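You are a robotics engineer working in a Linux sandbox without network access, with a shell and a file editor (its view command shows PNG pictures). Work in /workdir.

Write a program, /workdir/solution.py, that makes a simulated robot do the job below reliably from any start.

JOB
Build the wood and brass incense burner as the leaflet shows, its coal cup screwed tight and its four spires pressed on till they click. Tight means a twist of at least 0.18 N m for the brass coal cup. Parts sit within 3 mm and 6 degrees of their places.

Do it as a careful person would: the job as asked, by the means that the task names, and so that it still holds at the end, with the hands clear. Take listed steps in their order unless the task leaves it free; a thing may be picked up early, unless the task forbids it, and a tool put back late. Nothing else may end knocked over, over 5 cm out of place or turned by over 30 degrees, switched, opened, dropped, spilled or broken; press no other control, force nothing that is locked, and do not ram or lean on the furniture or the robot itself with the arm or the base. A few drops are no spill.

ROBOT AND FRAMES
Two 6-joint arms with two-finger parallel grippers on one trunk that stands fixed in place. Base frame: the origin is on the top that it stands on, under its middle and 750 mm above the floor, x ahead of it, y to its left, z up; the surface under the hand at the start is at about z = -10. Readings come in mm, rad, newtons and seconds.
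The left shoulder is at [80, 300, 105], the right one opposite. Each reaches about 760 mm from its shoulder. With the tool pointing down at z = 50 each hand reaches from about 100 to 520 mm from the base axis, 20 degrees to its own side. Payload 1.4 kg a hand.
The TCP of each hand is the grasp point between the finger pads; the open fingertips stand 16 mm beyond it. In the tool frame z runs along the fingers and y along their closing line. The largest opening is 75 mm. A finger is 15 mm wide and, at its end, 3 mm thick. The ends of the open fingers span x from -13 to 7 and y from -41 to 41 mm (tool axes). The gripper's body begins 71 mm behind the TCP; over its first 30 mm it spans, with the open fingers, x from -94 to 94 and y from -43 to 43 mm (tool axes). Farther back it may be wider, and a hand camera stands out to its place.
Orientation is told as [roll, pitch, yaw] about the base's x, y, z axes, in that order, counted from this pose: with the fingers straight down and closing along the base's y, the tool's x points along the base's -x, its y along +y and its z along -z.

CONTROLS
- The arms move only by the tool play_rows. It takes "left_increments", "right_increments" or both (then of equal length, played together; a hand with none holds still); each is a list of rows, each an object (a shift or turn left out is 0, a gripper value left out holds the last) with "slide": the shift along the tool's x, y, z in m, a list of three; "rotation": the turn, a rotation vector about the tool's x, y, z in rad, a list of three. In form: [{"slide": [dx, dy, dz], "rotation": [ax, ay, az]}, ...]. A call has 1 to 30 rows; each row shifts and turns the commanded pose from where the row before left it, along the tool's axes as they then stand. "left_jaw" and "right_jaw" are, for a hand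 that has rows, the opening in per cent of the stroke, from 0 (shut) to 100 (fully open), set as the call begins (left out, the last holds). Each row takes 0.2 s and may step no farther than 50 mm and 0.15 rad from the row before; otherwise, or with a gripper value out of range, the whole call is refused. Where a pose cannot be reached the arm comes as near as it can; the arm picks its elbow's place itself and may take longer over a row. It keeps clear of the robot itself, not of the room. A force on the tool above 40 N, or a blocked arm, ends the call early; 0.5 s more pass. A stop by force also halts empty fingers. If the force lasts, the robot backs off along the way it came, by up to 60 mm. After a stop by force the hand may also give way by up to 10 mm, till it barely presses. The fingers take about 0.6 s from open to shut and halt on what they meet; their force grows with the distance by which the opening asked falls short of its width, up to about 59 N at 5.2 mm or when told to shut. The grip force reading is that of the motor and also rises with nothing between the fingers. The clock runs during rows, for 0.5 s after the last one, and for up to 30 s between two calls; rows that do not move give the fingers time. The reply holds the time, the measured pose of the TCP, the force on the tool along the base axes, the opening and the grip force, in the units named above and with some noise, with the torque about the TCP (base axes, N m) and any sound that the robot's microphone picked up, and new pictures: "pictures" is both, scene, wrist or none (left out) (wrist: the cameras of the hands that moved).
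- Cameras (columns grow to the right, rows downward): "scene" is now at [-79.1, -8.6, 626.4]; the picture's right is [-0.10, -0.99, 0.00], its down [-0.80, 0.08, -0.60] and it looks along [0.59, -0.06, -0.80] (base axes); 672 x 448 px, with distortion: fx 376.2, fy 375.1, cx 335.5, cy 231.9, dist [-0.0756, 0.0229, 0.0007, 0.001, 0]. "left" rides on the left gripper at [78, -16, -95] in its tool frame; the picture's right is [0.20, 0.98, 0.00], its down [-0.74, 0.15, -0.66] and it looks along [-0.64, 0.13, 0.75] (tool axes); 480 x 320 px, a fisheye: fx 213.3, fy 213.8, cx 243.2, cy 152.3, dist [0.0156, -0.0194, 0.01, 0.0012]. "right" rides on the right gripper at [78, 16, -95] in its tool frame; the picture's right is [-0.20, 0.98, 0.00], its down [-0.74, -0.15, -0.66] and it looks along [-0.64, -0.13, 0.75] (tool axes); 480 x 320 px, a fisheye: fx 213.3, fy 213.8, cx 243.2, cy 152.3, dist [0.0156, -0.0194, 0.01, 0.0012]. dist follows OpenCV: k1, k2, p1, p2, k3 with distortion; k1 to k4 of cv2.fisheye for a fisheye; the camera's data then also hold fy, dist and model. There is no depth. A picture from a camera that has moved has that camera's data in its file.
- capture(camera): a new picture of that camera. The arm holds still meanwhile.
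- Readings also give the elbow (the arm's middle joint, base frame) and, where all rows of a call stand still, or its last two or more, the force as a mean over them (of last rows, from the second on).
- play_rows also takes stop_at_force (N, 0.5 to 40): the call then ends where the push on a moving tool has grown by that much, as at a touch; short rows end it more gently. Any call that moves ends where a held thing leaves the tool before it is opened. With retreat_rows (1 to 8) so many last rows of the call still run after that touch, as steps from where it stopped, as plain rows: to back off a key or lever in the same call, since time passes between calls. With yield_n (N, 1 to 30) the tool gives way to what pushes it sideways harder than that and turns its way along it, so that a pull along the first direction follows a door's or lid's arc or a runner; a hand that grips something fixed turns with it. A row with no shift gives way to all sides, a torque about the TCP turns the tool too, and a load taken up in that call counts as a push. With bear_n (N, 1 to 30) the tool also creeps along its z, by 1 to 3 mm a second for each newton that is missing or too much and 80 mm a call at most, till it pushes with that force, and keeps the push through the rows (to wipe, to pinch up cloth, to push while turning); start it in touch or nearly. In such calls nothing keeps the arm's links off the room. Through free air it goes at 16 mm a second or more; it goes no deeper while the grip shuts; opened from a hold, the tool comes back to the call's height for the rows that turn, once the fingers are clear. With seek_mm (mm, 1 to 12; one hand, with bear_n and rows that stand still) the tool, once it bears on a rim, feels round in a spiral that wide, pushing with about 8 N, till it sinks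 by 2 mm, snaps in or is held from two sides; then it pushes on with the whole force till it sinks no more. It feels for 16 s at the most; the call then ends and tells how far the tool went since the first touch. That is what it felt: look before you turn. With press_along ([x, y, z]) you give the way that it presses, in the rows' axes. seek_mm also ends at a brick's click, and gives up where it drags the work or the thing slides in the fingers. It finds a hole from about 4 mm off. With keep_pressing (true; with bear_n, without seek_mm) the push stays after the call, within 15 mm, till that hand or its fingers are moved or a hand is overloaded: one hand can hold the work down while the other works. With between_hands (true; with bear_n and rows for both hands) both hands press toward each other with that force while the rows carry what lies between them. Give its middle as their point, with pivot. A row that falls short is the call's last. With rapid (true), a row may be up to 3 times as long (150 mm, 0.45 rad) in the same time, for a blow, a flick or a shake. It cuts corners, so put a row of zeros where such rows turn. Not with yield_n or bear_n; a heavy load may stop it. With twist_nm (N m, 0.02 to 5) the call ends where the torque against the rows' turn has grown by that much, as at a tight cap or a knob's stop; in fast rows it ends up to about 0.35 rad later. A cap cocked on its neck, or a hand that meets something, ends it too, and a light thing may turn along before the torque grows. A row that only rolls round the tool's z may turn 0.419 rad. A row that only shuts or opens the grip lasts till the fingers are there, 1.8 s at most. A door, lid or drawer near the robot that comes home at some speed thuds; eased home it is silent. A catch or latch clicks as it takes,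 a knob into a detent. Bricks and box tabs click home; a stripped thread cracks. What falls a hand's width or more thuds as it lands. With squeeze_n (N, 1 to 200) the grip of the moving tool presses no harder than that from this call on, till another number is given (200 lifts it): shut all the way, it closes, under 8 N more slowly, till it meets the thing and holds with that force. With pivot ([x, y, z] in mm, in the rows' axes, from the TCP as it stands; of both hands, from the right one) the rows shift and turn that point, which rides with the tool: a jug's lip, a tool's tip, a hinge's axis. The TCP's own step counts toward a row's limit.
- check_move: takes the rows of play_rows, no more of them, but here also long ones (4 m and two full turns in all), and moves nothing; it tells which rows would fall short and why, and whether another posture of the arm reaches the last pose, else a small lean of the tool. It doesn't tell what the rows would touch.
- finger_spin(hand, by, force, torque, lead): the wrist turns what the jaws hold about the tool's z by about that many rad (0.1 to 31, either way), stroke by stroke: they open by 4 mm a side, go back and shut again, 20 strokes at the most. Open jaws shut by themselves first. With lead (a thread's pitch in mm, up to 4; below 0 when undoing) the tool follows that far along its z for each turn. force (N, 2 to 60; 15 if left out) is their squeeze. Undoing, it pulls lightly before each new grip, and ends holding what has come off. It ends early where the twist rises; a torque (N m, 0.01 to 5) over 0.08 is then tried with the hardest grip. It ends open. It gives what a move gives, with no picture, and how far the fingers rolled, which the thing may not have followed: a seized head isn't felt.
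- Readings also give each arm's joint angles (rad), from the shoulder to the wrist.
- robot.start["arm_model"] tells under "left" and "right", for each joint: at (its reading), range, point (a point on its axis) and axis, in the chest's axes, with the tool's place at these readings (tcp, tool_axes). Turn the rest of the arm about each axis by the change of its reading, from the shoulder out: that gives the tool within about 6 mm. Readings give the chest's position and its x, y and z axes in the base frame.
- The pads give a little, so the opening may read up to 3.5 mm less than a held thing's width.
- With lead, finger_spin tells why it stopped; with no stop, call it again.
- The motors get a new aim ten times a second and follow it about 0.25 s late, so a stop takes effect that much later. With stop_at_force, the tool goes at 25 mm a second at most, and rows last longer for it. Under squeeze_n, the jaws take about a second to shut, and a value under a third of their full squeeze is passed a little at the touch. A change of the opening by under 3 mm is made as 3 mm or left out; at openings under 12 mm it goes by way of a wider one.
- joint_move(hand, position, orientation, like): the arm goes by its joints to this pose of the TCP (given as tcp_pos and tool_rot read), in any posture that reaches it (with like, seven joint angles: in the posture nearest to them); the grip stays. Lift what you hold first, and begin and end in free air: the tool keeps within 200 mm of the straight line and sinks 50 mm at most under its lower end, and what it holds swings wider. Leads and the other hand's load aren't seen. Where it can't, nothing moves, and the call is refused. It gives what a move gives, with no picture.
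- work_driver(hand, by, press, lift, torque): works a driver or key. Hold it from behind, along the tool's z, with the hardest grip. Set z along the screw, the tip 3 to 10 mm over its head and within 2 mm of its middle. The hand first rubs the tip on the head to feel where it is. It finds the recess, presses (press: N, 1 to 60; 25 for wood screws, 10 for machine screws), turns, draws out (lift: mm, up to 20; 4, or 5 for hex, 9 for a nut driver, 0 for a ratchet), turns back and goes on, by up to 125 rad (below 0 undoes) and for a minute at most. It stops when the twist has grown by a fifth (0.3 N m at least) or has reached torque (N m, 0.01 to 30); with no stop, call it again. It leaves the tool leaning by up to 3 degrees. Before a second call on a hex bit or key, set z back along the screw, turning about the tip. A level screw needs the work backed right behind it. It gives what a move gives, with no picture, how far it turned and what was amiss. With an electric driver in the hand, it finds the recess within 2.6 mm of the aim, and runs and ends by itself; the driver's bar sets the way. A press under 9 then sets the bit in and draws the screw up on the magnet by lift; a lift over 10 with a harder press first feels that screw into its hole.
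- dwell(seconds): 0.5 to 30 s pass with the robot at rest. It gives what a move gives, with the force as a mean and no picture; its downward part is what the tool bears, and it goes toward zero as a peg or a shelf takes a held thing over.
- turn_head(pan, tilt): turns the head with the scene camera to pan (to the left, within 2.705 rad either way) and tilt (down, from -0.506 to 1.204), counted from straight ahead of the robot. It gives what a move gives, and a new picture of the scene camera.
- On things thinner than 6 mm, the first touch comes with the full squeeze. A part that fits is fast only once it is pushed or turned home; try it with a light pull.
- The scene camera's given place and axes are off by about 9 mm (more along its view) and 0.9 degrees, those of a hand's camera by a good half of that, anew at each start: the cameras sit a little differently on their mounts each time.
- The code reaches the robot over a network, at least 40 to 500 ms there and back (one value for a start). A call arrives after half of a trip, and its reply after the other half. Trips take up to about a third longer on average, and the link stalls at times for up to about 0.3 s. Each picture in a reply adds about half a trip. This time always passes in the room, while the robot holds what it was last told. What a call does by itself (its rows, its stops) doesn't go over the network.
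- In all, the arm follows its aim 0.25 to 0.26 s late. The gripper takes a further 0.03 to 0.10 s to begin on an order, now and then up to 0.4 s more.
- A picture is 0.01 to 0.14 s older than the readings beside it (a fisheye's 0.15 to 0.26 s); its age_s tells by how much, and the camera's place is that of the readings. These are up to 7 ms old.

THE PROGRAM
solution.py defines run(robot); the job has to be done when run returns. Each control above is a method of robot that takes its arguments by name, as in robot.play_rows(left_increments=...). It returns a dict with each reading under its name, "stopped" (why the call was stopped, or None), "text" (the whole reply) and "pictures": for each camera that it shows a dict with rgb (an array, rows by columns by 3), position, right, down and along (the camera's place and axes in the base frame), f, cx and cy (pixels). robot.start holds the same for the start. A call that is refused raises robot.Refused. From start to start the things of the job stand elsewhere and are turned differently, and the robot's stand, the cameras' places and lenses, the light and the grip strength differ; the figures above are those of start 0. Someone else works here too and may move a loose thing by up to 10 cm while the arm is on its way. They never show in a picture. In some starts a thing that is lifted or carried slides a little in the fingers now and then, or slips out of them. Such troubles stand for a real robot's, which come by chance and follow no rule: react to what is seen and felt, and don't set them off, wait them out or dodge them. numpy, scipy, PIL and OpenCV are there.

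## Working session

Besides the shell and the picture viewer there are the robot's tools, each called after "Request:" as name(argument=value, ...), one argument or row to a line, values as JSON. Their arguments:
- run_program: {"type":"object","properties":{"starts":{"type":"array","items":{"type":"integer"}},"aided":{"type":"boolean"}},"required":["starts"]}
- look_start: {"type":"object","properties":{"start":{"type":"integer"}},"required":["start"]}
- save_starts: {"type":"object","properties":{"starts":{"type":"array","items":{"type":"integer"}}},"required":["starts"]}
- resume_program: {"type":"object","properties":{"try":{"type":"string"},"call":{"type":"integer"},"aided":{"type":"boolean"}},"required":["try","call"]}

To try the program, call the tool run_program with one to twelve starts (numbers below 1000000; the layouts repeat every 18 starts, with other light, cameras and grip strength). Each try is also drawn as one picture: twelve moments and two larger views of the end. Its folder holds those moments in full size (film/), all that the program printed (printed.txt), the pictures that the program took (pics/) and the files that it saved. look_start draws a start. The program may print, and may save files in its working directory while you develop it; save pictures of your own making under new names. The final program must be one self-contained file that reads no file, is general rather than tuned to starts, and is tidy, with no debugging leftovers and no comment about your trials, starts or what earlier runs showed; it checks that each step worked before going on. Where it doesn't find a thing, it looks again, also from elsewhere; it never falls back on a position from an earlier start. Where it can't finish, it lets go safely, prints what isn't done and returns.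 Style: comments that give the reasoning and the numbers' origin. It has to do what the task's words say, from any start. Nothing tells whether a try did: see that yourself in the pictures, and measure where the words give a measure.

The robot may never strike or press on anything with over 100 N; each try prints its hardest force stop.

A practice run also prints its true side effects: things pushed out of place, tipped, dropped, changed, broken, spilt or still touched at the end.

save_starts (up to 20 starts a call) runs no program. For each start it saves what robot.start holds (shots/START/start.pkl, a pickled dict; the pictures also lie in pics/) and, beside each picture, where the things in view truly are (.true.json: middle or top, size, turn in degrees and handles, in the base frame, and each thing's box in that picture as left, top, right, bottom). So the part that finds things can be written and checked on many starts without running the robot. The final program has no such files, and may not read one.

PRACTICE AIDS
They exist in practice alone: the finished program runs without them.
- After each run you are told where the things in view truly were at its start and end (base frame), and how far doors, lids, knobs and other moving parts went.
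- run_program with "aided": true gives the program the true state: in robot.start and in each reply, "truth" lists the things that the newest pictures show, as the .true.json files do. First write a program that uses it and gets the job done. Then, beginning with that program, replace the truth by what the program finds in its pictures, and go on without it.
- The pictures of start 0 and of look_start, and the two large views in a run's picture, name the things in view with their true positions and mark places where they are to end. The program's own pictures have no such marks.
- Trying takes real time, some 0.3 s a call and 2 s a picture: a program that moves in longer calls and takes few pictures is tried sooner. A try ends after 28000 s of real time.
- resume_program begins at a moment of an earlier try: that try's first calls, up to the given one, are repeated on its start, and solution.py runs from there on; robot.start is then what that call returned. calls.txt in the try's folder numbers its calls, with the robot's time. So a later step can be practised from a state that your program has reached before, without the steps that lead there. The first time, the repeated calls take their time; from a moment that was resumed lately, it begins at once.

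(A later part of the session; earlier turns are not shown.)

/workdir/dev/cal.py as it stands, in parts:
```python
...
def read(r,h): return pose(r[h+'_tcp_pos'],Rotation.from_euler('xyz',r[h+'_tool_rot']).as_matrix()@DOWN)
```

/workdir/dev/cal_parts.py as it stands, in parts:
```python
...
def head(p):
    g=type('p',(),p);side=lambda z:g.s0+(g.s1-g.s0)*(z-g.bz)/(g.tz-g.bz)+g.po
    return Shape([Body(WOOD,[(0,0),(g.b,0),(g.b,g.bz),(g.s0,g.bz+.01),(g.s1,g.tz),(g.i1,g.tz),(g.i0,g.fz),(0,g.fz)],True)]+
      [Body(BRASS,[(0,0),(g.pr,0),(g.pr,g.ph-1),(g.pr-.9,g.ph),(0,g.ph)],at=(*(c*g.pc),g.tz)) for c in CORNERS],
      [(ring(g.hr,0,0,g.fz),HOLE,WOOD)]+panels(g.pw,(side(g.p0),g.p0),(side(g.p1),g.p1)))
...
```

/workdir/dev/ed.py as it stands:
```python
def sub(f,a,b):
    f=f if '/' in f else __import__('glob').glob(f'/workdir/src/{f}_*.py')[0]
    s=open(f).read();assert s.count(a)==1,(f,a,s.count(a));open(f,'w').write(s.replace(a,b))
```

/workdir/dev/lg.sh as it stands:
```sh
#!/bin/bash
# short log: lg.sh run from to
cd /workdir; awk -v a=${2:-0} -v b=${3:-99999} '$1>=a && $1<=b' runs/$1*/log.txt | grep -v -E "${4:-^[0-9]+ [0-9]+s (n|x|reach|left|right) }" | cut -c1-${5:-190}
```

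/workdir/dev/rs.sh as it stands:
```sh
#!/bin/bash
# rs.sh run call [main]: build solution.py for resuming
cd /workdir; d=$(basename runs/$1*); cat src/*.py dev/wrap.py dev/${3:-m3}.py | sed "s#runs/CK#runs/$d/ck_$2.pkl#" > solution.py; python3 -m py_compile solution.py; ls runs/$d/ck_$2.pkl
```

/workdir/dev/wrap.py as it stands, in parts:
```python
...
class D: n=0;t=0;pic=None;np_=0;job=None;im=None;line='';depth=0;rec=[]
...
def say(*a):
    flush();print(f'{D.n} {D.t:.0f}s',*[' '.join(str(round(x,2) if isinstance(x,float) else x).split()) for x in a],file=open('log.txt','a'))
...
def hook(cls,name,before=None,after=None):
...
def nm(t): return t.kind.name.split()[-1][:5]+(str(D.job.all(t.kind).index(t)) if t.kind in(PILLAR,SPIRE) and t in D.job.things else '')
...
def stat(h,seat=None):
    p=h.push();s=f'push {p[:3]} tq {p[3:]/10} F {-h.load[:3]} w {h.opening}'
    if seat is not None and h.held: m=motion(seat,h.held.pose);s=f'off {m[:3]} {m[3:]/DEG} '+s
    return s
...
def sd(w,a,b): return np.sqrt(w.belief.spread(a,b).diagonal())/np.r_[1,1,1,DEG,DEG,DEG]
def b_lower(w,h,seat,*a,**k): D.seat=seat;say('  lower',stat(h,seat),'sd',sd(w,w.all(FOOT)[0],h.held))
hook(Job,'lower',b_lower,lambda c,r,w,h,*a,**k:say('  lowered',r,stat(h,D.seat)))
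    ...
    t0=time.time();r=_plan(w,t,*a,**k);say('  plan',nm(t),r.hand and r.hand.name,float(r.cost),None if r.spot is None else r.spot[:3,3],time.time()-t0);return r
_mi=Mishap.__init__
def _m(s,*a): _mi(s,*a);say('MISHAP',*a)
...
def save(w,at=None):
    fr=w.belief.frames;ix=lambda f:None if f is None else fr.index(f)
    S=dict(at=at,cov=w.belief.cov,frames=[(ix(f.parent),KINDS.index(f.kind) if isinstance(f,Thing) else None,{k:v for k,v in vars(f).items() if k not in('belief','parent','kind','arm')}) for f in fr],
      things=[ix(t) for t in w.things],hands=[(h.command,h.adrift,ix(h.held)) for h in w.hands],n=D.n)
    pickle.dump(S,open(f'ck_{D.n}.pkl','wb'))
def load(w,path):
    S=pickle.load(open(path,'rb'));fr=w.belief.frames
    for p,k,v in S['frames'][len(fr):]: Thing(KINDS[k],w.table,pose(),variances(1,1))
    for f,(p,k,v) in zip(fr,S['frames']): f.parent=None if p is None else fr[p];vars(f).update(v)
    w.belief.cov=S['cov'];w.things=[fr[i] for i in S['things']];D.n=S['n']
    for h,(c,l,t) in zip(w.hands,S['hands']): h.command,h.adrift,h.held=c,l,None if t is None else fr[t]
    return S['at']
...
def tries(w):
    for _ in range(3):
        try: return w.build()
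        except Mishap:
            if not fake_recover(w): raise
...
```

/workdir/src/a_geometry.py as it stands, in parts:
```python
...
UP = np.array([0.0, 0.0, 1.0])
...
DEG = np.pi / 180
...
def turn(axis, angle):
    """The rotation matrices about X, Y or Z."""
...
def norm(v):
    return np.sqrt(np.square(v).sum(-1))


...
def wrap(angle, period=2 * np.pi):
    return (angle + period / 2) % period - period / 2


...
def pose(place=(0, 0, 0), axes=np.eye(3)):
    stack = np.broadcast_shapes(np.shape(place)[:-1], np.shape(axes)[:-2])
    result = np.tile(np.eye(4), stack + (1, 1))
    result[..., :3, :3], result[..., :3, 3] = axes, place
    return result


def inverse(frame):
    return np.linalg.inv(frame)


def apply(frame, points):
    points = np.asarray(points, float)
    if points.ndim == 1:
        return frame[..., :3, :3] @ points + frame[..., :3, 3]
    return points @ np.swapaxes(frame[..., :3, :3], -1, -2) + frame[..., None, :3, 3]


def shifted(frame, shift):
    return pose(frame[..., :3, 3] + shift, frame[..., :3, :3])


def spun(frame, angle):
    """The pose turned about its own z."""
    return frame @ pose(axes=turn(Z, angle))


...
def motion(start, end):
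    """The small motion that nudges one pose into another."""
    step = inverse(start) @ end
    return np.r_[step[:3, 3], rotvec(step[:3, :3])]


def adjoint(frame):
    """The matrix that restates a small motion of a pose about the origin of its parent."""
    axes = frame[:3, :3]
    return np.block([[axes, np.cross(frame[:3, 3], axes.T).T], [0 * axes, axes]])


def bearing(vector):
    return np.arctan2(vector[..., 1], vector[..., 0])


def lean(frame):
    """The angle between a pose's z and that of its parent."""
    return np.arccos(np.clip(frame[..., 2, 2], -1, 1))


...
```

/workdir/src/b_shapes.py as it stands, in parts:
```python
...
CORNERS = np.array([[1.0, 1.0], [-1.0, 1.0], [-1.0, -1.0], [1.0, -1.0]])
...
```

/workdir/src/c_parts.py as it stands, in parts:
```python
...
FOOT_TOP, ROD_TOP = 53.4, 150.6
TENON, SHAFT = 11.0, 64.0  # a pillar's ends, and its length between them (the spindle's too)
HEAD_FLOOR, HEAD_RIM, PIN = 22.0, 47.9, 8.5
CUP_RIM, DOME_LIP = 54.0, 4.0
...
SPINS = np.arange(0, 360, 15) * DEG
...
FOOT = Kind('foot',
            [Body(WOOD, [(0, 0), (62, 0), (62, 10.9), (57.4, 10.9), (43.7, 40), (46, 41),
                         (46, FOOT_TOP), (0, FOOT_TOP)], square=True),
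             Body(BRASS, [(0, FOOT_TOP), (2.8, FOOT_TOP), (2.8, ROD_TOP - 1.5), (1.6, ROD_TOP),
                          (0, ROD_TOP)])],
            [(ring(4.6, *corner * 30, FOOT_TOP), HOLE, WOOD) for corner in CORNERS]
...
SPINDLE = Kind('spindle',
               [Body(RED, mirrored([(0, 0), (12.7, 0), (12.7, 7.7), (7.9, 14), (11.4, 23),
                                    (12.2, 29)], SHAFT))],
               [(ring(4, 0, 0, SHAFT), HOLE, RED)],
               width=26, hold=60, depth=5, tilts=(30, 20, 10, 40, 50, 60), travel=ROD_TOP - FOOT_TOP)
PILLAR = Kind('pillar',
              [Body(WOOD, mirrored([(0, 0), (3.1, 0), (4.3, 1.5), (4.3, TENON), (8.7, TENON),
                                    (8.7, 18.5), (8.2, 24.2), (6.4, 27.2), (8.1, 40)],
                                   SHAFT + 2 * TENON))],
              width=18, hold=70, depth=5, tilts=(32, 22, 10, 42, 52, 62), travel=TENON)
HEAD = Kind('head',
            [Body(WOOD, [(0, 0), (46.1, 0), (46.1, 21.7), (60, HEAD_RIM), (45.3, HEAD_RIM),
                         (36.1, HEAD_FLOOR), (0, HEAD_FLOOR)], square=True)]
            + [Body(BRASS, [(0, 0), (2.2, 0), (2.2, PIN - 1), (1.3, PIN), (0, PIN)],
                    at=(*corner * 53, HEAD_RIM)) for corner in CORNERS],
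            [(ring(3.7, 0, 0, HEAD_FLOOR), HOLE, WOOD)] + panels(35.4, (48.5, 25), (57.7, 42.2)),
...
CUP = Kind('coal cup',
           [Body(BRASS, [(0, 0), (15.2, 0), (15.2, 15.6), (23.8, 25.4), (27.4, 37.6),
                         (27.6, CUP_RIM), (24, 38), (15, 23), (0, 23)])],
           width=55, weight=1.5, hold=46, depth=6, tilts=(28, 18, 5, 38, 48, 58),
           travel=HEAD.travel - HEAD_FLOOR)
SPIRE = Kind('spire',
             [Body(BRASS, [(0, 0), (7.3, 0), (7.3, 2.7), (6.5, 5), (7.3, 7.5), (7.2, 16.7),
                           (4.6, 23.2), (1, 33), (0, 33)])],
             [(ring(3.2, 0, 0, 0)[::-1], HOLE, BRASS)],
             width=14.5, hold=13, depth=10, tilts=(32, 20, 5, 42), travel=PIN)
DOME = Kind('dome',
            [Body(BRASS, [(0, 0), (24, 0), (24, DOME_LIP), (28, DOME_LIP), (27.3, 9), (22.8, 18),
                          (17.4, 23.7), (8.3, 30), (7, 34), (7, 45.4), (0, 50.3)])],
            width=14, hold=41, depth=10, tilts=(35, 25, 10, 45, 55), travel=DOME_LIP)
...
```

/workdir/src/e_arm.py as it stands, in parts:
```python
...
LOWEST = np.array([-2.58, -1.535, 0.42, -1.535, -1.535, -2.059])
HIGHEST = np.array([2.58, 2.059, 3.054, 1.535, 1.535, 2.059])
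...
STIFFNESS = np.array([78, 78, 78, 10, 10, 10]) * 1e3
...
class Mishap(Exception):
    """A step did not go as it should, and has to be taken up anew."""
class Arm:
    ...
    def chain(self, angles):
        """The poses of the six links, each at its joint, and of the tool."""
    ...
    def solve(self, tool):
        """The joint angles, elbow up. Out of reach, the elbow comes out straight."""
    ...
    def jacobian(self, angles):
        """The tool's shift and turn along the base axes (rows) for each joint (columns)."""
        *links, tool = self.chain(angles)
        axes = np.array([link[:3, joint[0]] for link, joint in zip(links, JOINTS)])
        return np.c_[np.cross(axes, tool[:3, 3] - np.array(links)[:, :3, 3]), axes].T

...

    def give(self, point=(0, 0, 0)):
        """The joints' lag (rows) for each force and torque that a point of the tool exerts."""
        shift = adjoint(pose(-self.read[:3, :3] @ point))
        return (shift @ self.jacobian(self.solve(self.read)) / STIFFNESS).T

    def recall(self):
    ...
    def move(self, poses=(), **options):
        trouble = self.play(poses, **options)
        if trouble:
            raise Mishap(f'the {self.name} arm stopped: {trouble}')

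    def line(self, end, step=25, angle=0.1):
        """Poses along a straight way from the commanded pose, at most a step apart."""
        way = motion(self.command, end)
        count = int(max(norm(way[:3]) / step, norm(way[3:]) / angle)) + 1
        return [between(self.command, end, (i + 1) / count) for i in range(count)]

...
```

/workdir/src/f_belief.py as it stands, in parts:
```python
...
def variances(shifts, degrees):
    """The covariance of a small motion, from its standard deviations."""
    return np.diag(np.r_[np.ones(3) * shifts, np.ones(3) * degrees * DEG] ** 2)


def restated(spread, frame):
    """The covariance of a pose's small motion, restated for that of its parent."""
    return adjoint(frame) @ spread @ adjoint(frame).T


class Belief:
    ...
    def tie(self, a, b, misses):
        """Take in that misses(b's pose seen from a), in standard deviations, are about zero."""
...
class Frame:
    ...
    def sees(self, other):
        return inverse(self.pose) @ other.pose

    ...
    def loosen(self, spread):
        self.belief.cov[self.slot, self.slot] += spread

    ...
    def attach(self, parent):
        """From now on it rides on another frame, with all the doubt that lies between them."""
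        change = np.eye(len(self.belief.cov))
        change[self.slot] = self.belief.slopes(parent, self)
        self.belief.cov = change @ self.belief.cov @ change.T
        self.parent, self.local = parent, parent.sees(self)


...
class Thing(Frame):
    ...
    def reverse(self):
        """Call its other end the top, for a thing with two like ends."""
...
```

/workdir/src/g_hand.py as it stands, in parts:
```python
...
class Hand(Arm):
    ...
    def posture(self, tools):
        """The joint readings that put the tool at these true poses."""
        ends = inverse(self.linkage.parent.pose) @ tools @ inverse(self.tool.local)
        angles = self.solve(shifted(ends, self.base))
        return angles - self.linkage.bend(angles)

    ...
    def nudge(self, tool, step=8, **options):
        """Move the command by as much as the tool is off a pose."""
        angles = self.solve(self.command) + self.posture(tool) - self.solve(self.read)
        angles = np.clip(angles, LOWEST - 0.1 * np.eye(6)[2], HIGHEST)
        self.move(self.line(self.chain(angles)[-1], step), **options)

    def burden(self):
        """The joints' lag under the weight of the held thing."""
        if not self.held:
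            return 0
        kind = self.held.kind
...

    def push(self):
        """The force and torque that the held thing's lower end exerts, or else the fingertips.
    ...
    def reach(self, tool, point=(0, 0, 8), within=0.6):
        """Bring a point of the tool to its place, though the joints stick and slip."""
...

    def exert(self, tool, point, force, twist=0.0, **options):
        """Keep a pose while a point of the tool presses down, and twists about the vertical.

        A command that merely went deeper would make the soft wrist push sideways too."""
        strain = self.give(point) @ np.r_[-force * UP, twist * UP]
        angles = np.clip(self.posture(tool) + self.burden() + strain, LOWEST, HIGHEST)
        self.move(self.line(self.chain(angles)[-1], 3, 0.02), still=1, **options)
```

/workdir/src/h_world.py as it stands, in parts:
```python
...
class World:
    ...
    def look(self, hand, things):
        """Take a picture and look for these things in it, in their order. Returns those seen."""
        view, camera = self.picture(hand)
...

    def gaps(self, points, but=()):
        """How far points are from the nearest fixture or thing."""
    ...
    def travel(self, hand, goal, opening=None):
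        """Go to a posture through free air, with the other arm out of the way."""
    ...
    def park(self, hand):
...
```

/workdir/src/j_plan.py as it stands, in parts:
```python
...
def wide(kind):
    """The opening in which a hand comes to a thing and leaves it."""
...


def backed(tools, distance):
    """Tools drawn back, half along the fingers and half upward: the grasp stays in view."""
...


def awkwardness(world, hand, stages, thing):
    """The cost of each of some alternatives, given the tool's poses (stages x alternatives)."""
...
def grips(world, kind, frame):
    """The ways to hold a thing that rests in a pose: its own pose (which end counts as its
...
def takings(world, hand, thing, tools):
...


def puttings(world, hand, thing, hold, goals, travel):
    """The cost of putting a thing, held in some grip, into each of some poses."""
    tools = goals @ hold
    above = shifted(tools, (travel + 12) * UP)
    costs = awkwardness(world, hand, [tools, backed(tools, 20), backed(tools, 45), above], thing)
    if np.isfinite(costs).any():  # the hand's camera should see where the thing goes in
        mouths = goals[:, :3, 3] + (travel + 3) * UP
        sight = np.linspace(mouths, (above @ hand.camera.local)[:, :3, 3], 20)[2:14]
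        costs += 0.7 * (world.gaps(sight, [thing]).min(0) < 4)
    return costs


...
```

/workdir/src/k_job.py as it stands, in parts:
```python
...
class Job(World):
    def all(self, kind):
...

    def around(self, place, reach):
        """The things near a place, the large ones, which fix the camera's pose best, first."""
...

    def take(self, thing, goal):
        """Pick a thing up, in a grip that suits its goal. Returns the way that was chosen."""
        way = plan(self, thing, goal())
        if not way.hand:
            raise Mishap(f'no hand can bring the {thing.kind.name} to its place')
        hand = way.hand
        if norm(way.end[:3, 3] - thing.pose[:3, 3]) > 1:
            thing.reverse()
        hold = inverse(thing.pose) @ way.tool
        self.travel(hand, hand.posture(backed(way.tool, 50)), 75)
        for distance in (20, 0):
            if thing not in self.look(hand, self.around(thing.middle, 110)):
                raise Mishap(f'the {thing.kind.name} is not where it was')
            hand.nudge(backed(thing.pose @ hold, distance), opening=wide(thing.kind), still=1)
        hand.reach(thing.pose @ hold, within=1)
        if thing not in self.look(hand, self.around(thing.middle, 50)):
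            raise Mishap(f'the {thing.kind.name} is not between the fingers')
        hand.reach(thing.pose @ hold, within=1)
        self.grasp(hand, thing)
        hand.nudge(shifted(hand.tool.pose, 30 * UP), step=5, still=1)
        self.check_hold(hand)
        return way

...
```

Request:
resume_program(
  try="019_start4",
  call=347,
  aided=true,
)

```text
start 4: the program ran to its end; ended at 817 s after 220 calls; force stops 0; side effects: mab cup is still touched; picture: runs/021_start4/film.png
truly, at the start (base frame, mm): incense burner foot middle [284.0, -118.0, 68.0], turned 11.0 degrees; turned pillar middle [373.0, 164.0, 44.0], turned -90.0 degrees; turned pillar middle [373.0, 112.0, 44.0], turned -90.0 degrees; turned pillar middle [321.0, 164.0, 44.0], turned -90.0 degrees; turned pillar middle [321.0, 112.0, 44.0], turned -90.0 degrees; red middle spindle middle [359.0, 292.0, 24.0], turned -28.0 degrees; incense burner head middle [249.0, -399.0, 20.0], turned -147.0 degrees; pierced brass dome middle [513.0, -202.0, 17.0], turned 109.0 degrees; brass coal cup middle [522.0, -103.0, 19.0], turned 49.0 degrees; brass corner spire middle [335.0, -11.0, 0.0], turned -158.0 degrees; brass corner spire middle [323.0, 239.0, 0.0], turned 90.0 degrees; brass corner spire middle [158.0, 38.0, 0.0], turned 113.0 degrees; brass corner spire middle [310.0, 316.0, 0.0], turned 32.0 degrees; pillar holder middle [347.0, 138.0, 2.0], turned -90.0 degrees; leaflet middle [597.0, 206.0, 125.0], turned -107.0 degrees; tin of brass polish middle [647.0, -496.0, 6.0], turned -84.0 degrees
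truly, at the end (base frame, mm): incense burner foot middle [291.0, -122.0, 68.0], turned -46.0 degrees; turned pillar middle [289.0, -165.0, 78.0], turned -153.0 degrees; turned pillar middle [249.0, -120.0, 78.0], turned 146.0 degrees; turned pillar middle [293.0, -80.0, 78.0], turned -151.0 degrees; incense burner head middle [291.0, -122.0, 138.0], turned -49.0 degrees; brass coal cup middle [291.0, -122.0, 159.0], turned -53.0 degrees; brass corner spire middle [335.0, -11.0, 0.0], turned -158.0 degrees; brass corner spire middle [323.0, 239.0, 0.0], turned 90.0 degrees; brass corner spire middle [158.0, 38.0, 0.0], turned 113.0 degrees; brass corner spire middle [310.0, 316.0, 0.0], turned 32.0 degrees; pillar holder middle [346.0, 138.0, 2.0], turned -89.0 degrees
```

```bash
cd /workdir && dev/lg.sh 021 224 999 'left \[|right \[|pic|torque grew' 200
```

```text
282 582s reach 1 [-0.2 -0.9 0. ] push [ 0. -0.2 -1.5]
291 594s 0 40.05 Klag [ -8.2 514.9 406.3 3. -16. -2.2] Jt [ 17. 490.8 440. -2.4 -13.7 2.5] T [ 76.7 93.3 -15. ] [11.0, 49.0] 53.2
299 602s 200 39.56 Klag [ -1.4 513.7 403.9 2.6 -15.5 -15.5] Jt [ 17.6 521.3 482.3 11.5 -11. -3.7] T [68.3 85. 23.3] [11.0, 49.0] 53.2
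307 610s 400 38.26 Klag [-15.9 495.7 419.1 5.7 -15.5 -20.1] Jt [ 28.1 472.6 422.3 17.5 -8.1 -12.9] T [285. -50. 83.3] [11.0, 48.0] 52.9
315 618s 400 37.19 Klag [-11.3 490.1 417.6 11.3 -15.3 -24.7] Jt [ -0. 472. 422.8 15.5 -5.3 -12.3] T [ 115. -146.7 81.7] [11.0, 47.0] 52.9
323 627s 600 35.74 Klag [-33.6 476.2 432.8 15.9 -15.7 -36.4] Jt [-16.2 494.2 407. 40.2 -21.8 -26.6] T [ 601.7 -593.3 116.7] [11.0, 46.0] 52.9
331 635s 600 34.26 Klag [-34.2 472.3 440.2 15.9 -15.5 -35.6] Jt [-24.4 510.6 426.3 42.1 -24.3 -26.4] T [ 563.3 -586.7 118.3] [11.0, 44.0] 52.9
339 643s 600 32.13 Klag [-34.9 488.5 422.8 22.1 -16.7 -23.6] Jt [ -4.5 489.4 474.4 30.6 -2.4 -19. ] T [-50. 6.7 155. ] [11.0, 42.0] 52.9
347 651s 800 29.6 Klag [-55.3 487.2 426.9 24.7 -17.2 -35.5] Jt [-27.2 458.8 409.7 28.2 -17.8 -23.7] T [ 228.3 -253.3 176.7] [11.0, 40.0] 52.9
355 660s 800 27.35 Klag [-46.8 457.4 459. 22.3 -19.6 -41.5] Jt [-41.3 469.2 379.8 33.2 -21.2 -28.3] T [ 481.7 -648.3 165. ] [10.0, 38.0] 52.9
363 668s 800 25.12 Klag [-42.8 456.7 463.6 23.3 -22.4 -42.2] Jt [ -5.9 498.8 456.4 45.1 -2.6 -31.9] T [ 248.3 -320. 221.7] [10.0, 36.0] 52.9
371 676s 1000 21.64 Klag [-53.1 483.2 435.2 32.7 -24.8 -39.6] Jt [-23.9 474.5 434.5 53.3 -8.4 -34.1] T [ 273.3 -420. 226.7] [10.0, 32.0] 52.9
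379 685s 1000 18.28 Klag [-56. 476.1 448.4 35.1 -25.7 -41.4] Jt [-19.6 485.1 440.2 65.9 -13.2 -35.6] T [ 440. -516.7 213.3] [10.0, 29.0] 52.9
387 693s 1000 15.51 Klag [-53.2 453.9 475.7 33. -27.9 -52.6] Jt [-42.1 470.3 427.9 60.2 -16.4 -41.7] T [ 348.3 -496.7 301.7] [10.0, 27.0] 52.9
395 702s 1200 11.75 Klag [-75.2 464.6 463. 39.9 -29. -53.3] Jt [-45.5 438.3 422.5 71.6 -17. -43.5] T [ 266.7 -403.3 323.3] [9.0, 23.0] 52.9
403 710s 1200 8.07 Klag [-70.4 456.2 475.1 41.4 -31.6 -55.4] Jt [-42.4 457.9 434.8 64.7 -15.2 -46. ] T [ 265. -381.7 368.3] [9.0, 19.0] 52.9
411 719s 1200 4.6 Klag [-69.9 443. 490.2 42.5 -34.3 -59. ] Jt [-70.2 437.2 385.2 62.6 -8.5 -52.3] T [ 285. -748.3 393.3] [9.0, 16.0] 52.9
419 728s 1400 0.36 Klag [-89.8 458.5 472.4 52. -38.2 -63.9] Jt [-45. 441.5 464.5 80.3 -25.2 -54.7] T [166.7 -65. 501.7] [8.0, 12.0] 52.9
427 736s 1400 -3.39 Klag [-102.7 439.7 499.5 52.7 -40.2 -71.3] Jt [-77.8 452.2 461.9 86.4 -30.4 -65.4] T [ 213.3 -280. 598.3] [7.0, 8.0] 52.9
435 744s 1400 -6.84 Klag [-91.4 427.1 516.2 52.6 -43.6 -77.6] Jt [-81.5 435.3 446.4 86.4 -20.4 -72.8] T [ 128.3 -348.3 656.7] [7.0, 5.0] 52.9
443 753s 1600 -11.61 Klag [-121.1 470. 465.5 64.9 -44. -72.3] Jt [-101.9 427.5 440.9 93.8 -17.7 -73.8] T [ 50. -496.7 650. ] [4.0, 0.0] 52.9
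451 762s 1600 -16.44 Klag [-114.2 425.7 518.5 65.5 -44. -73. ] Jt [-109.7 404.3 405. 90.3 -23.1 -69.9] T [ 131.7 -578.3 630. ] [-1.0, -5.0] 52.9
459 771s 1600 -21.7 Klag [-95.9 406.8 543.2 66.2 -41.3 -68.2] Jt [-83.6 426.1 452.9 110.3 -26.1 -61.2] T [ 201.7 -410. 563.3] [-6.0, -10.0] 52.9
467 780s 2000 -29.07 Klag [-121.7 408. 539.2 70.3 -40.3 -73.2] Jt [-88.8 423.6 455.7 90.6 -33.9 -61.7] T [ 98.3 -148.3 638.3] [-13.0, -17.0] 52.9
475 789s 2000 -36.57 Klag [-98.5 448.6 499.3 70.3 -38.2 -75.1] Jt [-89.5 416.9 431.4 89.4 -23.5 -68.4] T [ 151.7 -361.7 685. ] [-19.0, -25.0] 52.9
483 798s 2000 -44.21 Klag [-80.2 438.5 511.7 68.8 -37.7 -75.2] Jt [-88. 392.4 415.5 79.9 -19.4 -63.8] T [ 23.3 -255. 650. ] [-27.0, -33.0] 52.9
491 808s 2400 -54.5 Klag [-79.8 470.4 480.4 67.5 -35.3 -74.2] Jt [-85.4 412.1 428.4 71.2 -20.6 -64.1] T [ 45. -195. 678.3] [-36.0, -43.0] 52.9
499 817s 2400 -65.07 Klag [-52.8 483.1 462.1 65.9 -31.2 -72.6] Jt [-82.7 410.4 414.3 58.7 -18.7 -61. ] T [ 58.3 -183.3 658.3] [-46.0, -53.0] 52.9
499 817s END
```

```bash
cd /workdir && python3 - <<'E'
s=open('src/j_plan.py').read()
i=s.index('def puttings(')
s=s[:i]+'''class Goal:
    """Seats on a base, in every spin, of which any will do for a kind of thing."""

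    def __init__(self, kind, base, seats, travel=None):
        self.base, self.travel = base, kind.travel if travel is None else travel
        self.seats = np.concatenate([spun(seat, kind.spins) for seat in seats])


def puttings(world, hand, thing, hold, goal):
    """The cost of putting a thing, held in some grip, into each seat of a goal."""
    seats = goal.base.pose @ goal.seats
    tools = seats @ hold
    above = shifted(tools, (goal.travel + 12) * UP)
    costs = awkwardness(world, hand, [tools, backed(tools, 20), backed(tools, 45), above], thing)
    if np.isfinite(costs).any():  # the hand's camera should see where the thing goes in
        mouths = seats[:, :3, 3] + (goal.travel + 3) * UP
        sight = np.linspace(mouths, (above @ hand.camera.local)[:, :3, 3], 20)[2:14]
        costs += 0.7 * (world.gaps(sight, [thing]).min(0) < 4)
    return costs


Way = collections.namedtuple('Way', 'cost hand end tool goal', defaults=[np.inf] + [None] * 4)


def direct_way(world, thing, frame, goal):
    """The best way to take a thing from a pose straight to a goal."""
    best = Way()
    for hand, (end, hold, tools, cost) in itertools.product(world.hands, grips(world, thing.kind, frame)):
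        costs = cost + takings(world, hand, thing, tools)
        if costs.min() < best.cost:
            costs += puttings(world, hand, thing, hold, goal).min()
        if costs.min() < best.cost:
            best = Way(costs.min(), hand, end, tools[costs.argmin()], goal)
    return best


def free_spots(world, thing):
    """Poses in which a thing can rest on the table between the arms, the best places first."""
    kind = thing.kind
    places = np.array([[x, y, 0] for x in range(200, 461, 35) for y in range(-175, 176, 35)])
    free = world.gaps(apply(world.table.pose, places + 8 * UP), [thing]) - kind.body.extent
    for _ in range(4):
        best = (np.minimum(free, 45) - norm(places - [290, 0, 0]) / 20).argmax()
        if free[best] < 10:
            break
        place = places[best]
        free[norm(places - place) < 90] = -np.inf
        if kind in (PILLAR, SPIRE):  # these stand too unsteadily
            yield from (pose(place + kind.radius * UP, turn(Z, SPINS[::3]) @ turn(Y, np.pi / 2))
                        @ pose(-kind.body.middle))
        else:
            yield from pose(place, turn(Z, SPINS[:6 if kind.body.square else 1:2]))


def plan(world, thing, goal):
    """The best way to a goal, or to a free spot from which it can go on."""
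    best = direct_way(world, thing, thing.pose, goal)
    detour = 3.0  # setting down and taking up again is worth avoiding
    for spot in free_spots(world, thing):
        if best.cost < detour + 1.5:
            break
        first = direct_way(world, thing, thing.pose, Goal(thing.kind, world.table, [spot], 5))
        if first.cost + detour < best.cost:
            cost = first.cost + detour + direct_way(world, thing, world.table.pose @ spot, goal).cost
            if cost < best.cost:
                best = first._replace(cost=cost)
    return best


'''
open('src/j_plan.py','w').write(s)
exec(open('dev/ed.py').read())
sub('g','''    def exert(self, tool, point, force, twist=0.0, **options):
        """Keep a pose while a point of the tool presses down, and twists about the vertical.
''','''    def exert(self, tool, point, force):
        """Take a pose in which a point of the tool presses down with a force.
''')
sub('g','''        strain = self.give(point) @ np.r_[-force * UP, twist * UP]
        angles = np.clip(self.posture(tool) + self.burden() + strain, LOWEST, HIGHEST)
        self.move(self.line(self.chain(angles)[-1], 3, 0.02), still=1, **options)
''','''        angles = self.posture(tool)
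        angles = np.clip(angles - force * self.give(point, angles)[:, Z], LOWEST, HIGHEST)
        self.move(self.line(self.chain(angles)[-1], 5, 0.13))
''')
sub('e','''    def give(self, point=(0, 0, 0)):
        """The joints' lag (rows) for each force and torque that a point of the tool exerts."""
        shift = adjoint(pose(-self.read[:3, :3] @ point))
        return (shift @ self.jacobian(self.solve(self.read)) / STIFFNESS).T
''','''    def give(self, point=(0, 0, 0), angles=None):
        """The joints' lag (rows) for each force and torque that a point of the tool exerts."""
        angles = self.solve(self.read) if angles is None else angles
        shift = adjoint(pose(-self.chain(angles)[-1][:3, :3] @ point))
        return (shift @ self.jacobian(angles) / STIFFNESS).T
''')
s=open('src/k_job.py').read()
i=s.index('    def take(')
s=s[:i]+'''    def take(self, thing, way):
        """Close a hand on a thing in the way that was planned."""
        if not way.hand:
            raise Mishap(f'no hand can bring the {thing.kind.name} to its place')
        hand = way.hand
        if norm(way.end[:3, 3] - thing.pose[:3, 3]) > 1:
            thing.reverse()
        hold = inverse(thing.pose) @ way.tool
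        self.travel(hand, hand.posture(backed(way.tool, 50)), 75)
        for distance in (20, 0):
            if thing not in self.look(hand, self.around(thing.middle, 110)):
                raise Mishap(f'the {thing.kind.name} is not where it was')
            hand.nudge(backed(thing.pose @ hold, distance), opening=wide(thing.kind), still=1)
        if thing not in self.look(hand, self.around(thing.middle, 50)):
            raise Mishap(f'the {thing.kind.name} is not between the fingers')
        hand.reach(thing.pose @ hold, within=1.2)
        self.grasp(hand, thing)

    def grasp(self, hand, thing, squeeze=200):
        kind = thing.kind
        hand.move(opening=0, still=7, squeeze_n=squeeze)
        if abs(hand.opening - kind.width + 1) > 4:
            raise Mishap(f'the fingers closed to {hand.opening} mm on the {kind.name}')
        thing.attach(hand.tool)
        hand.held = thing
        pads = inverse(thing.local) @ pose(8 * UP)
        thing.loosen(restated(variances([0.4, 2, 0.4], [2, 0.8, 2]), pads))
        thing.slack = restated(variances([4, 0.4, 4], [1.5, 10, 1.5]), pads)
        if kind is not HEAD:  # the pads bring a round thing's axis midway between them
            self.belief.tie(hand.tool, thing, lambda held: np.array(
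                [apply(held, UP * kind.hold)[1] / 0.3, held[1, 2] / (0.7 * DEG)]))

    def lift(self, hand, height=30):
        hand.nudge(shifted(hand.tool.pose, height * UP), step=5, still=1)
        self.check_hold(hand)

    def check_hold(self, hand, others=()):
        thing = hand.held
        thing.loosen(thing.slack / 400)
        seen = self.look(hand, [*others, thing])
        if abs(hand.opening - thing.kind.width + 1) > 4:
            raise Mishap(f'the {thing.kind.name} does not sit in the fingers as it did')
        return seen

    def bring(self, hand, goal):
        """Carry the held thing to just over where it meets its best seat. Returns that seat."""
        thing = hand.held
        costs = puttings(self, hand, thing, inverse(thing.local), goal)
        if np.isinf(costs.min()):
            raise Mishap(f'the {thing.kind.name} cannot reach its place as it is held')
        seat = goal.seats[costs.argmin()]

        def tool(height):
            return goal.base.pose @ shifted(seat, (goal.travel + height) * UP) @ inverse(thing.local)

        self.travel(hand, hand.posture(tool(15)))
        for height in (8, 3):
            others = [other for other in self.around((goal.base.pose @ seat)[:3, 3], 90)
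                      if other is not thing]
            self.check_hold(hand, others)
            if height == 8:
                self.look(None, others + [thing])
            hand.reach(tool(height), thing.local[:3, 3], 1.5 if height == 8 else 0.6)
        return seat

    def lower(self, hand, goal, seat, force=3):
        """Let the held thing down till it bears. Returns how far it then is over its seat."""
        thing = hand.held
        for _ in range(40):
            *aside, height = (goal.base.sees(thing) - seat)[:3, 3]
            if -hand.push()[Z] > force or height < -6:
                break
            guided = height < goal.travel - 3  # once it is in, its hole knows best where it belongs
            step = np.clip(height - (TENON + 4 if thing.kind is HEAD else 4), 3, 15) if guided else 2.5
            place = [*np.multiply(aside, 0.6 * guided), height - step]
            hand.nudge(goal.base.pose @ shifted(seat, place) @ inverse(thing.local), step / 3 + 0.3)
        return height

    def release(self, hand, parent):
        """Ease off, open the fingers and draw back. The thing then rides on a parent."""
        thing = hand.held
        hand.exert(hand.tool.pose, thing.local[:3, 3], 0.5)
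        thing.attach(parent)
        thing.loosen(variances(1, 1.5))
        thing.slack = variances(4, 6)
        hand.held = None
        hand.move(opening=wide(thing.kind), still=3)
        hand.nudge(backed(hand.tool.pose, 45), still=1)
        return thing in self.look(hand, self.around(thing.middle, 90))

    def confirm(self, hand, thing, base, seat):
        """See that a thing sits in its seat."""
        self.release(hand, base)
        off = inverse(seat) @ base.sees(thing)
        if norm(off[:3, 3]) > 2 or lean(off) > 4 * DEG:
            raise Mishap(f'the {thing.kind.name} does not sit right')
        thing.fitted = True

    def deliver(self, thing, goal):
        """Bring a thing into a seat, by way of the table if need be. Returns the hand and seat."""
        for _ in range(3):
            way = plan(self, thing, goal)
            self.take(thing, way)
            self.lift(way.hand)
            seat = self.bring(way.hand, way.goal)
            self.lower(way.hand, way.goal, seat)
            if way.goal is goal:
                return way.hand, seat
            self.release(way.hand, self.table)
        raise Mishap(f'the {thing.kind.name} cannot be brought to its place')

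    def mount(self, thing, base, seat):
        hand, seat = self.deliver(thing, Goal(thing.kind, base, [seat]))
        if thing.kind is CUP:
            self.screw(hand, base, seat)
        self.confirm(hand, thing, base, seat)

    def screw(self, hand, head, seat):
        cup = hand.held
        point, frame = cup.local[:3, 3], head.pose @ seat
        angles = np.arange(-18, 19) * 10 * DEG
        tools = spun(frame, angles) @ inverse(cup.local)
        runs = ndimage.label(awkwardness(self, hand, [tools, shifted(tools, 8 * UP)], cup) < 2.5)[0]
        low, high = angles[runs == runs[18]][[0, -1]]
        high = min(high, low + np.pi)
        angle, height, firm = 0, 4, 0

        def tool():
            return spun(frame, angle) @ pose(max(height, 0) * UP) @ inverse(cup.local)

        for stroke in range(40):
            hand.move(opening=0, still=5, squeeze_n=30)
            while angle > low:
                step = min((6 if firm else 22) * DEG, angle - low + 1e-6)
                angle, height = angle - step, height - step / (2 * np.pi)
                hand.exert(tool(), point, 20 if firm else 8)
                twist = (hand.load[5] - hand.push()[5] - 100) / 2
                firm = firm + 1 if twist > 150 else 0
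                if firm > 1 and twist > 380 or firm > 9:
                    return
            hand.exert(tool(), point, 0)
            hand.move(opening=75, still=1)
            way = np.linspace(angle, high, int((high - angle) / 0.13) + 2)
            hand.move(hand.chain(hand.posture(spun(frame, way) @ pose(max(height, 0) * UP) @ inverse(cup.local)))[-1])
            angle = high
            hand.reach(tool(), point, 1.5)
        raise Mishap('the coal cup does not come tight')

    def press(self, hand, head, seat):
        spire = hand.held
        self.heard = ''
        for force in range(4, 37, 3):
            hand.exert(head.pose @ seat @ inverse(spire.local), spire.local[:3, 3], force)
            if 'click' in self.heard:
                return

    def crown(self, spire, head):
        pins = [pose([*corner * 53, HEAD_RIM]) for corner in CORNERS]
        pins = [pin for pin in pins if all(norm((head.sees(other) - pin)[:3, 3]) > 15
                                           for other in self.all(SPIRE) if other is not spire)]
        if spire.parent is not head:
            hand, seat = self.deliver(spire, Goal(SPIRE, head, pins))
            self.release(hand, head)
            return self.crown(spire, head)
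        here = min(pins, key=lambda pin: norm((head.sees(spire) - pin)[:3, 3]))
        way = direct_way(self, spire, spire.pose, Goal(SPIRE, head, [here]))
        self.take(spire, way)
        seat = spun(here, bearing(head.sees(spire)[:3, 0]))
        self.press(way.hand, head, seat)
        self.confirm(way.hand, spire, head, seat)

    def build(self):
        (foot,), (spindle,), (head,), (cup,), (dome,) = map(self.all, (FOOT, SPINDLE, HEAD, CUP, DOME))
        if not spindle.fitted:
            self.mount(spindle, foot, pose(FOOT_TOP * UP))
        seats = sorted([pose([*c * 30, FOOT_TOP - TENON]) for c in CORNERS], key=lambda s: -norm((foot.pose @ s)[:2, 3]))
        for pillar, seat in zip(self.all(PILLAR), seats):
            if not pillar.fitted:
                self.mount(pillar, foot, seat)
        if not head.fitted:
            self.mount(head, foot, pose((FOOT_TOP + SHAFT) * UP))
        if not cup.fitted:
            self.mount(cup, head, pose(HEAD_FLOOR * UP))
        for spire in self.all(SPIRE):
            if not spire.fitted:
                self.crown(spire, head)
        self.mount(dome, cup, pose((CUP_RIM - DOME_LIP) * UP))
        for hand in self.hands:
            self.park(hand)


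'''
open('src/k_job.py','w').write(s)
s=open('dev/wrap.py').read()
i=s.index('def b_lower');j=s.index('_mi=Mishap')
s=s[:i]+'''def b_lower(w,h,goal,seat,*a,**k): D.seat=goal.base.pose@seat;say('  lower',stat(h,D.seat),'sd',sd(w,goal.base,h.held))
hook(Job,'lower',b_lower,lambda c,r,w,h,*a,**k:say('  lowered',r,stat(h,D.seat)))
hook(Job,'release',lambda *a,**k:setattr(D,'seat',None))
hook(Job,'press',lambda w,h,b,s:setattr(D,'seat',b.pose@s))
hook(Job,'grasp',None,lambda c,r,w,h,t,*a,**k:say('  grasp',h.name,nm(t),'tilt',180-lean(t.local)/DEG,stat(h)))
hook(Job,'confirm',None,lambda c,r,w,h,t,b,s,*a,**k:say('  confirmed',nm(t),r,motion(s,b.sees(t))/np.r_[1,1,1,DEG,DEG,DEG]))
for _n in('mount','crown'): hook(Job,_n,lambda w,t,*a,**k:(say('MOUNT',nm(t)),save(w)))
_plan=plan
def plan(w,t,g):
    t0=time.time();r=_plan(w,t,g);say('  plan',nm(t),r.hand and r.hand.name,float(r.cost),None if r.goal in(g,None) else r.goal.seats[0,:3,3],time.time()-t0);return r
'''+s[j:]
s=s.replace("tq {p[3:]/10} F {-h.load[:3]} w","tz {p[5]:.0f} {h.load[5]:.0f} F {-h.load[:3]} w")
open('dev/wrap.py','w').write(s)
E
cat > dev/m3.py <<'E'
def main(w):
    load(w,'/workdir/runs/CK');tries(w)
E
dev/rs.sh 018 250
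```

```text
runs/018_start4/ck_250.pkl
```

Request:
resume_program(
  try="018_start4",
  call=250,
  aided=true,
)

```text
start 4: the program ran to its end; ended at 614 s after 168 calls; force stops 0; side effects: none; picture: runs/022_start4/film.png
truly, at the start (base frame, mm): incense burner foot middle [284.0, -118.0, 68.0], turned 11.0 degrees; turned pillar middle [373.0, 164.0, 44.0], turned -90.0 degrees; turned pillar middle [373.0, 112.0, 44.0], turned -90.0 degrees; turned pillar middle [321.0, 164.0, 44.0], turned -90.0 degrees; turned pillar middle [321.0, 112.0, 44.0], turned -90.0 degrees; red middle spindle middle [359.0, 292.0, 24.0], turned -28.0 degrees; incense burner head middle [249.0, -399.0, 20.0], turned -147.0 degrees; pierced brass dome middle [513.0, -202.0, 17.0], turned 109.0 degrees; brass coal cup middle [522.0, -103.0, 19.0], turned 49.0 degrees; brass corner spire middle [335.0, -11.0, 0.0], turned -158.0 degrees; brass corner spire middle [323.0, 239.0, 0.0], turned 90.0 degrees; brass corner spire middle [158.0, 38.0, 0.0], turned 113.0 degrees; brass corner spire middle [310.0, 316.0, 0.0], turned 32.0 degrees; pillar holder middle [347.0, 138.0, 2.0], turned -90.0 degrees; leaflet middle [597.0, 206.0, 125.0], turned -107.0 degrees; tin of brass polish middle [647.0, -496.0, 6.0], turned -84.0 degrees
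truly, at the end (base frame, mm): incense burner foot middle [282.0, -120.0, 68.0], turned 9.0 degrees; turned pillar middle [317.0, -146.0, 78.0], turned -99.0 degrees; turned pillar middle [308.0, -87.0, 78.0], turned 174.0 degrees; turned pillar middle [258.0, -154.0, 78.0], turned -156.0 degrees; turned pillar middle [249.0, -95.0, 78.0], turned -97.0 degrees; red middle spindle middle [283.0, -120.0, 78.0], turned -90.0 degrees; incense burner head middle [283.0, -121.0, 138.0], turned 8.0 degrees; pierced brass dome middle [513.0, -202.0, 17.0], turned 109.0 degrees; brass coal cup middle [282.0, -120.0, 159.0], turned 12.0 degrees; brass corner spire middle [335.0, -11.0, 0.0], turned -158.0 degrees; brass corner spire middle [323.0, 239.0, 0.0], turned 90.0 degrees; brass corner spire middle [158.0, 38.0, 0.0], turned 113.0 degrees; brass corner spire middle [310.0, 316.0, 0.0], turned 32.0 degrees; pillar holder middle [346.0, 138.0, 2.0], turned -89.0 degrees
Mishap('the coal cup does not sit right')
```

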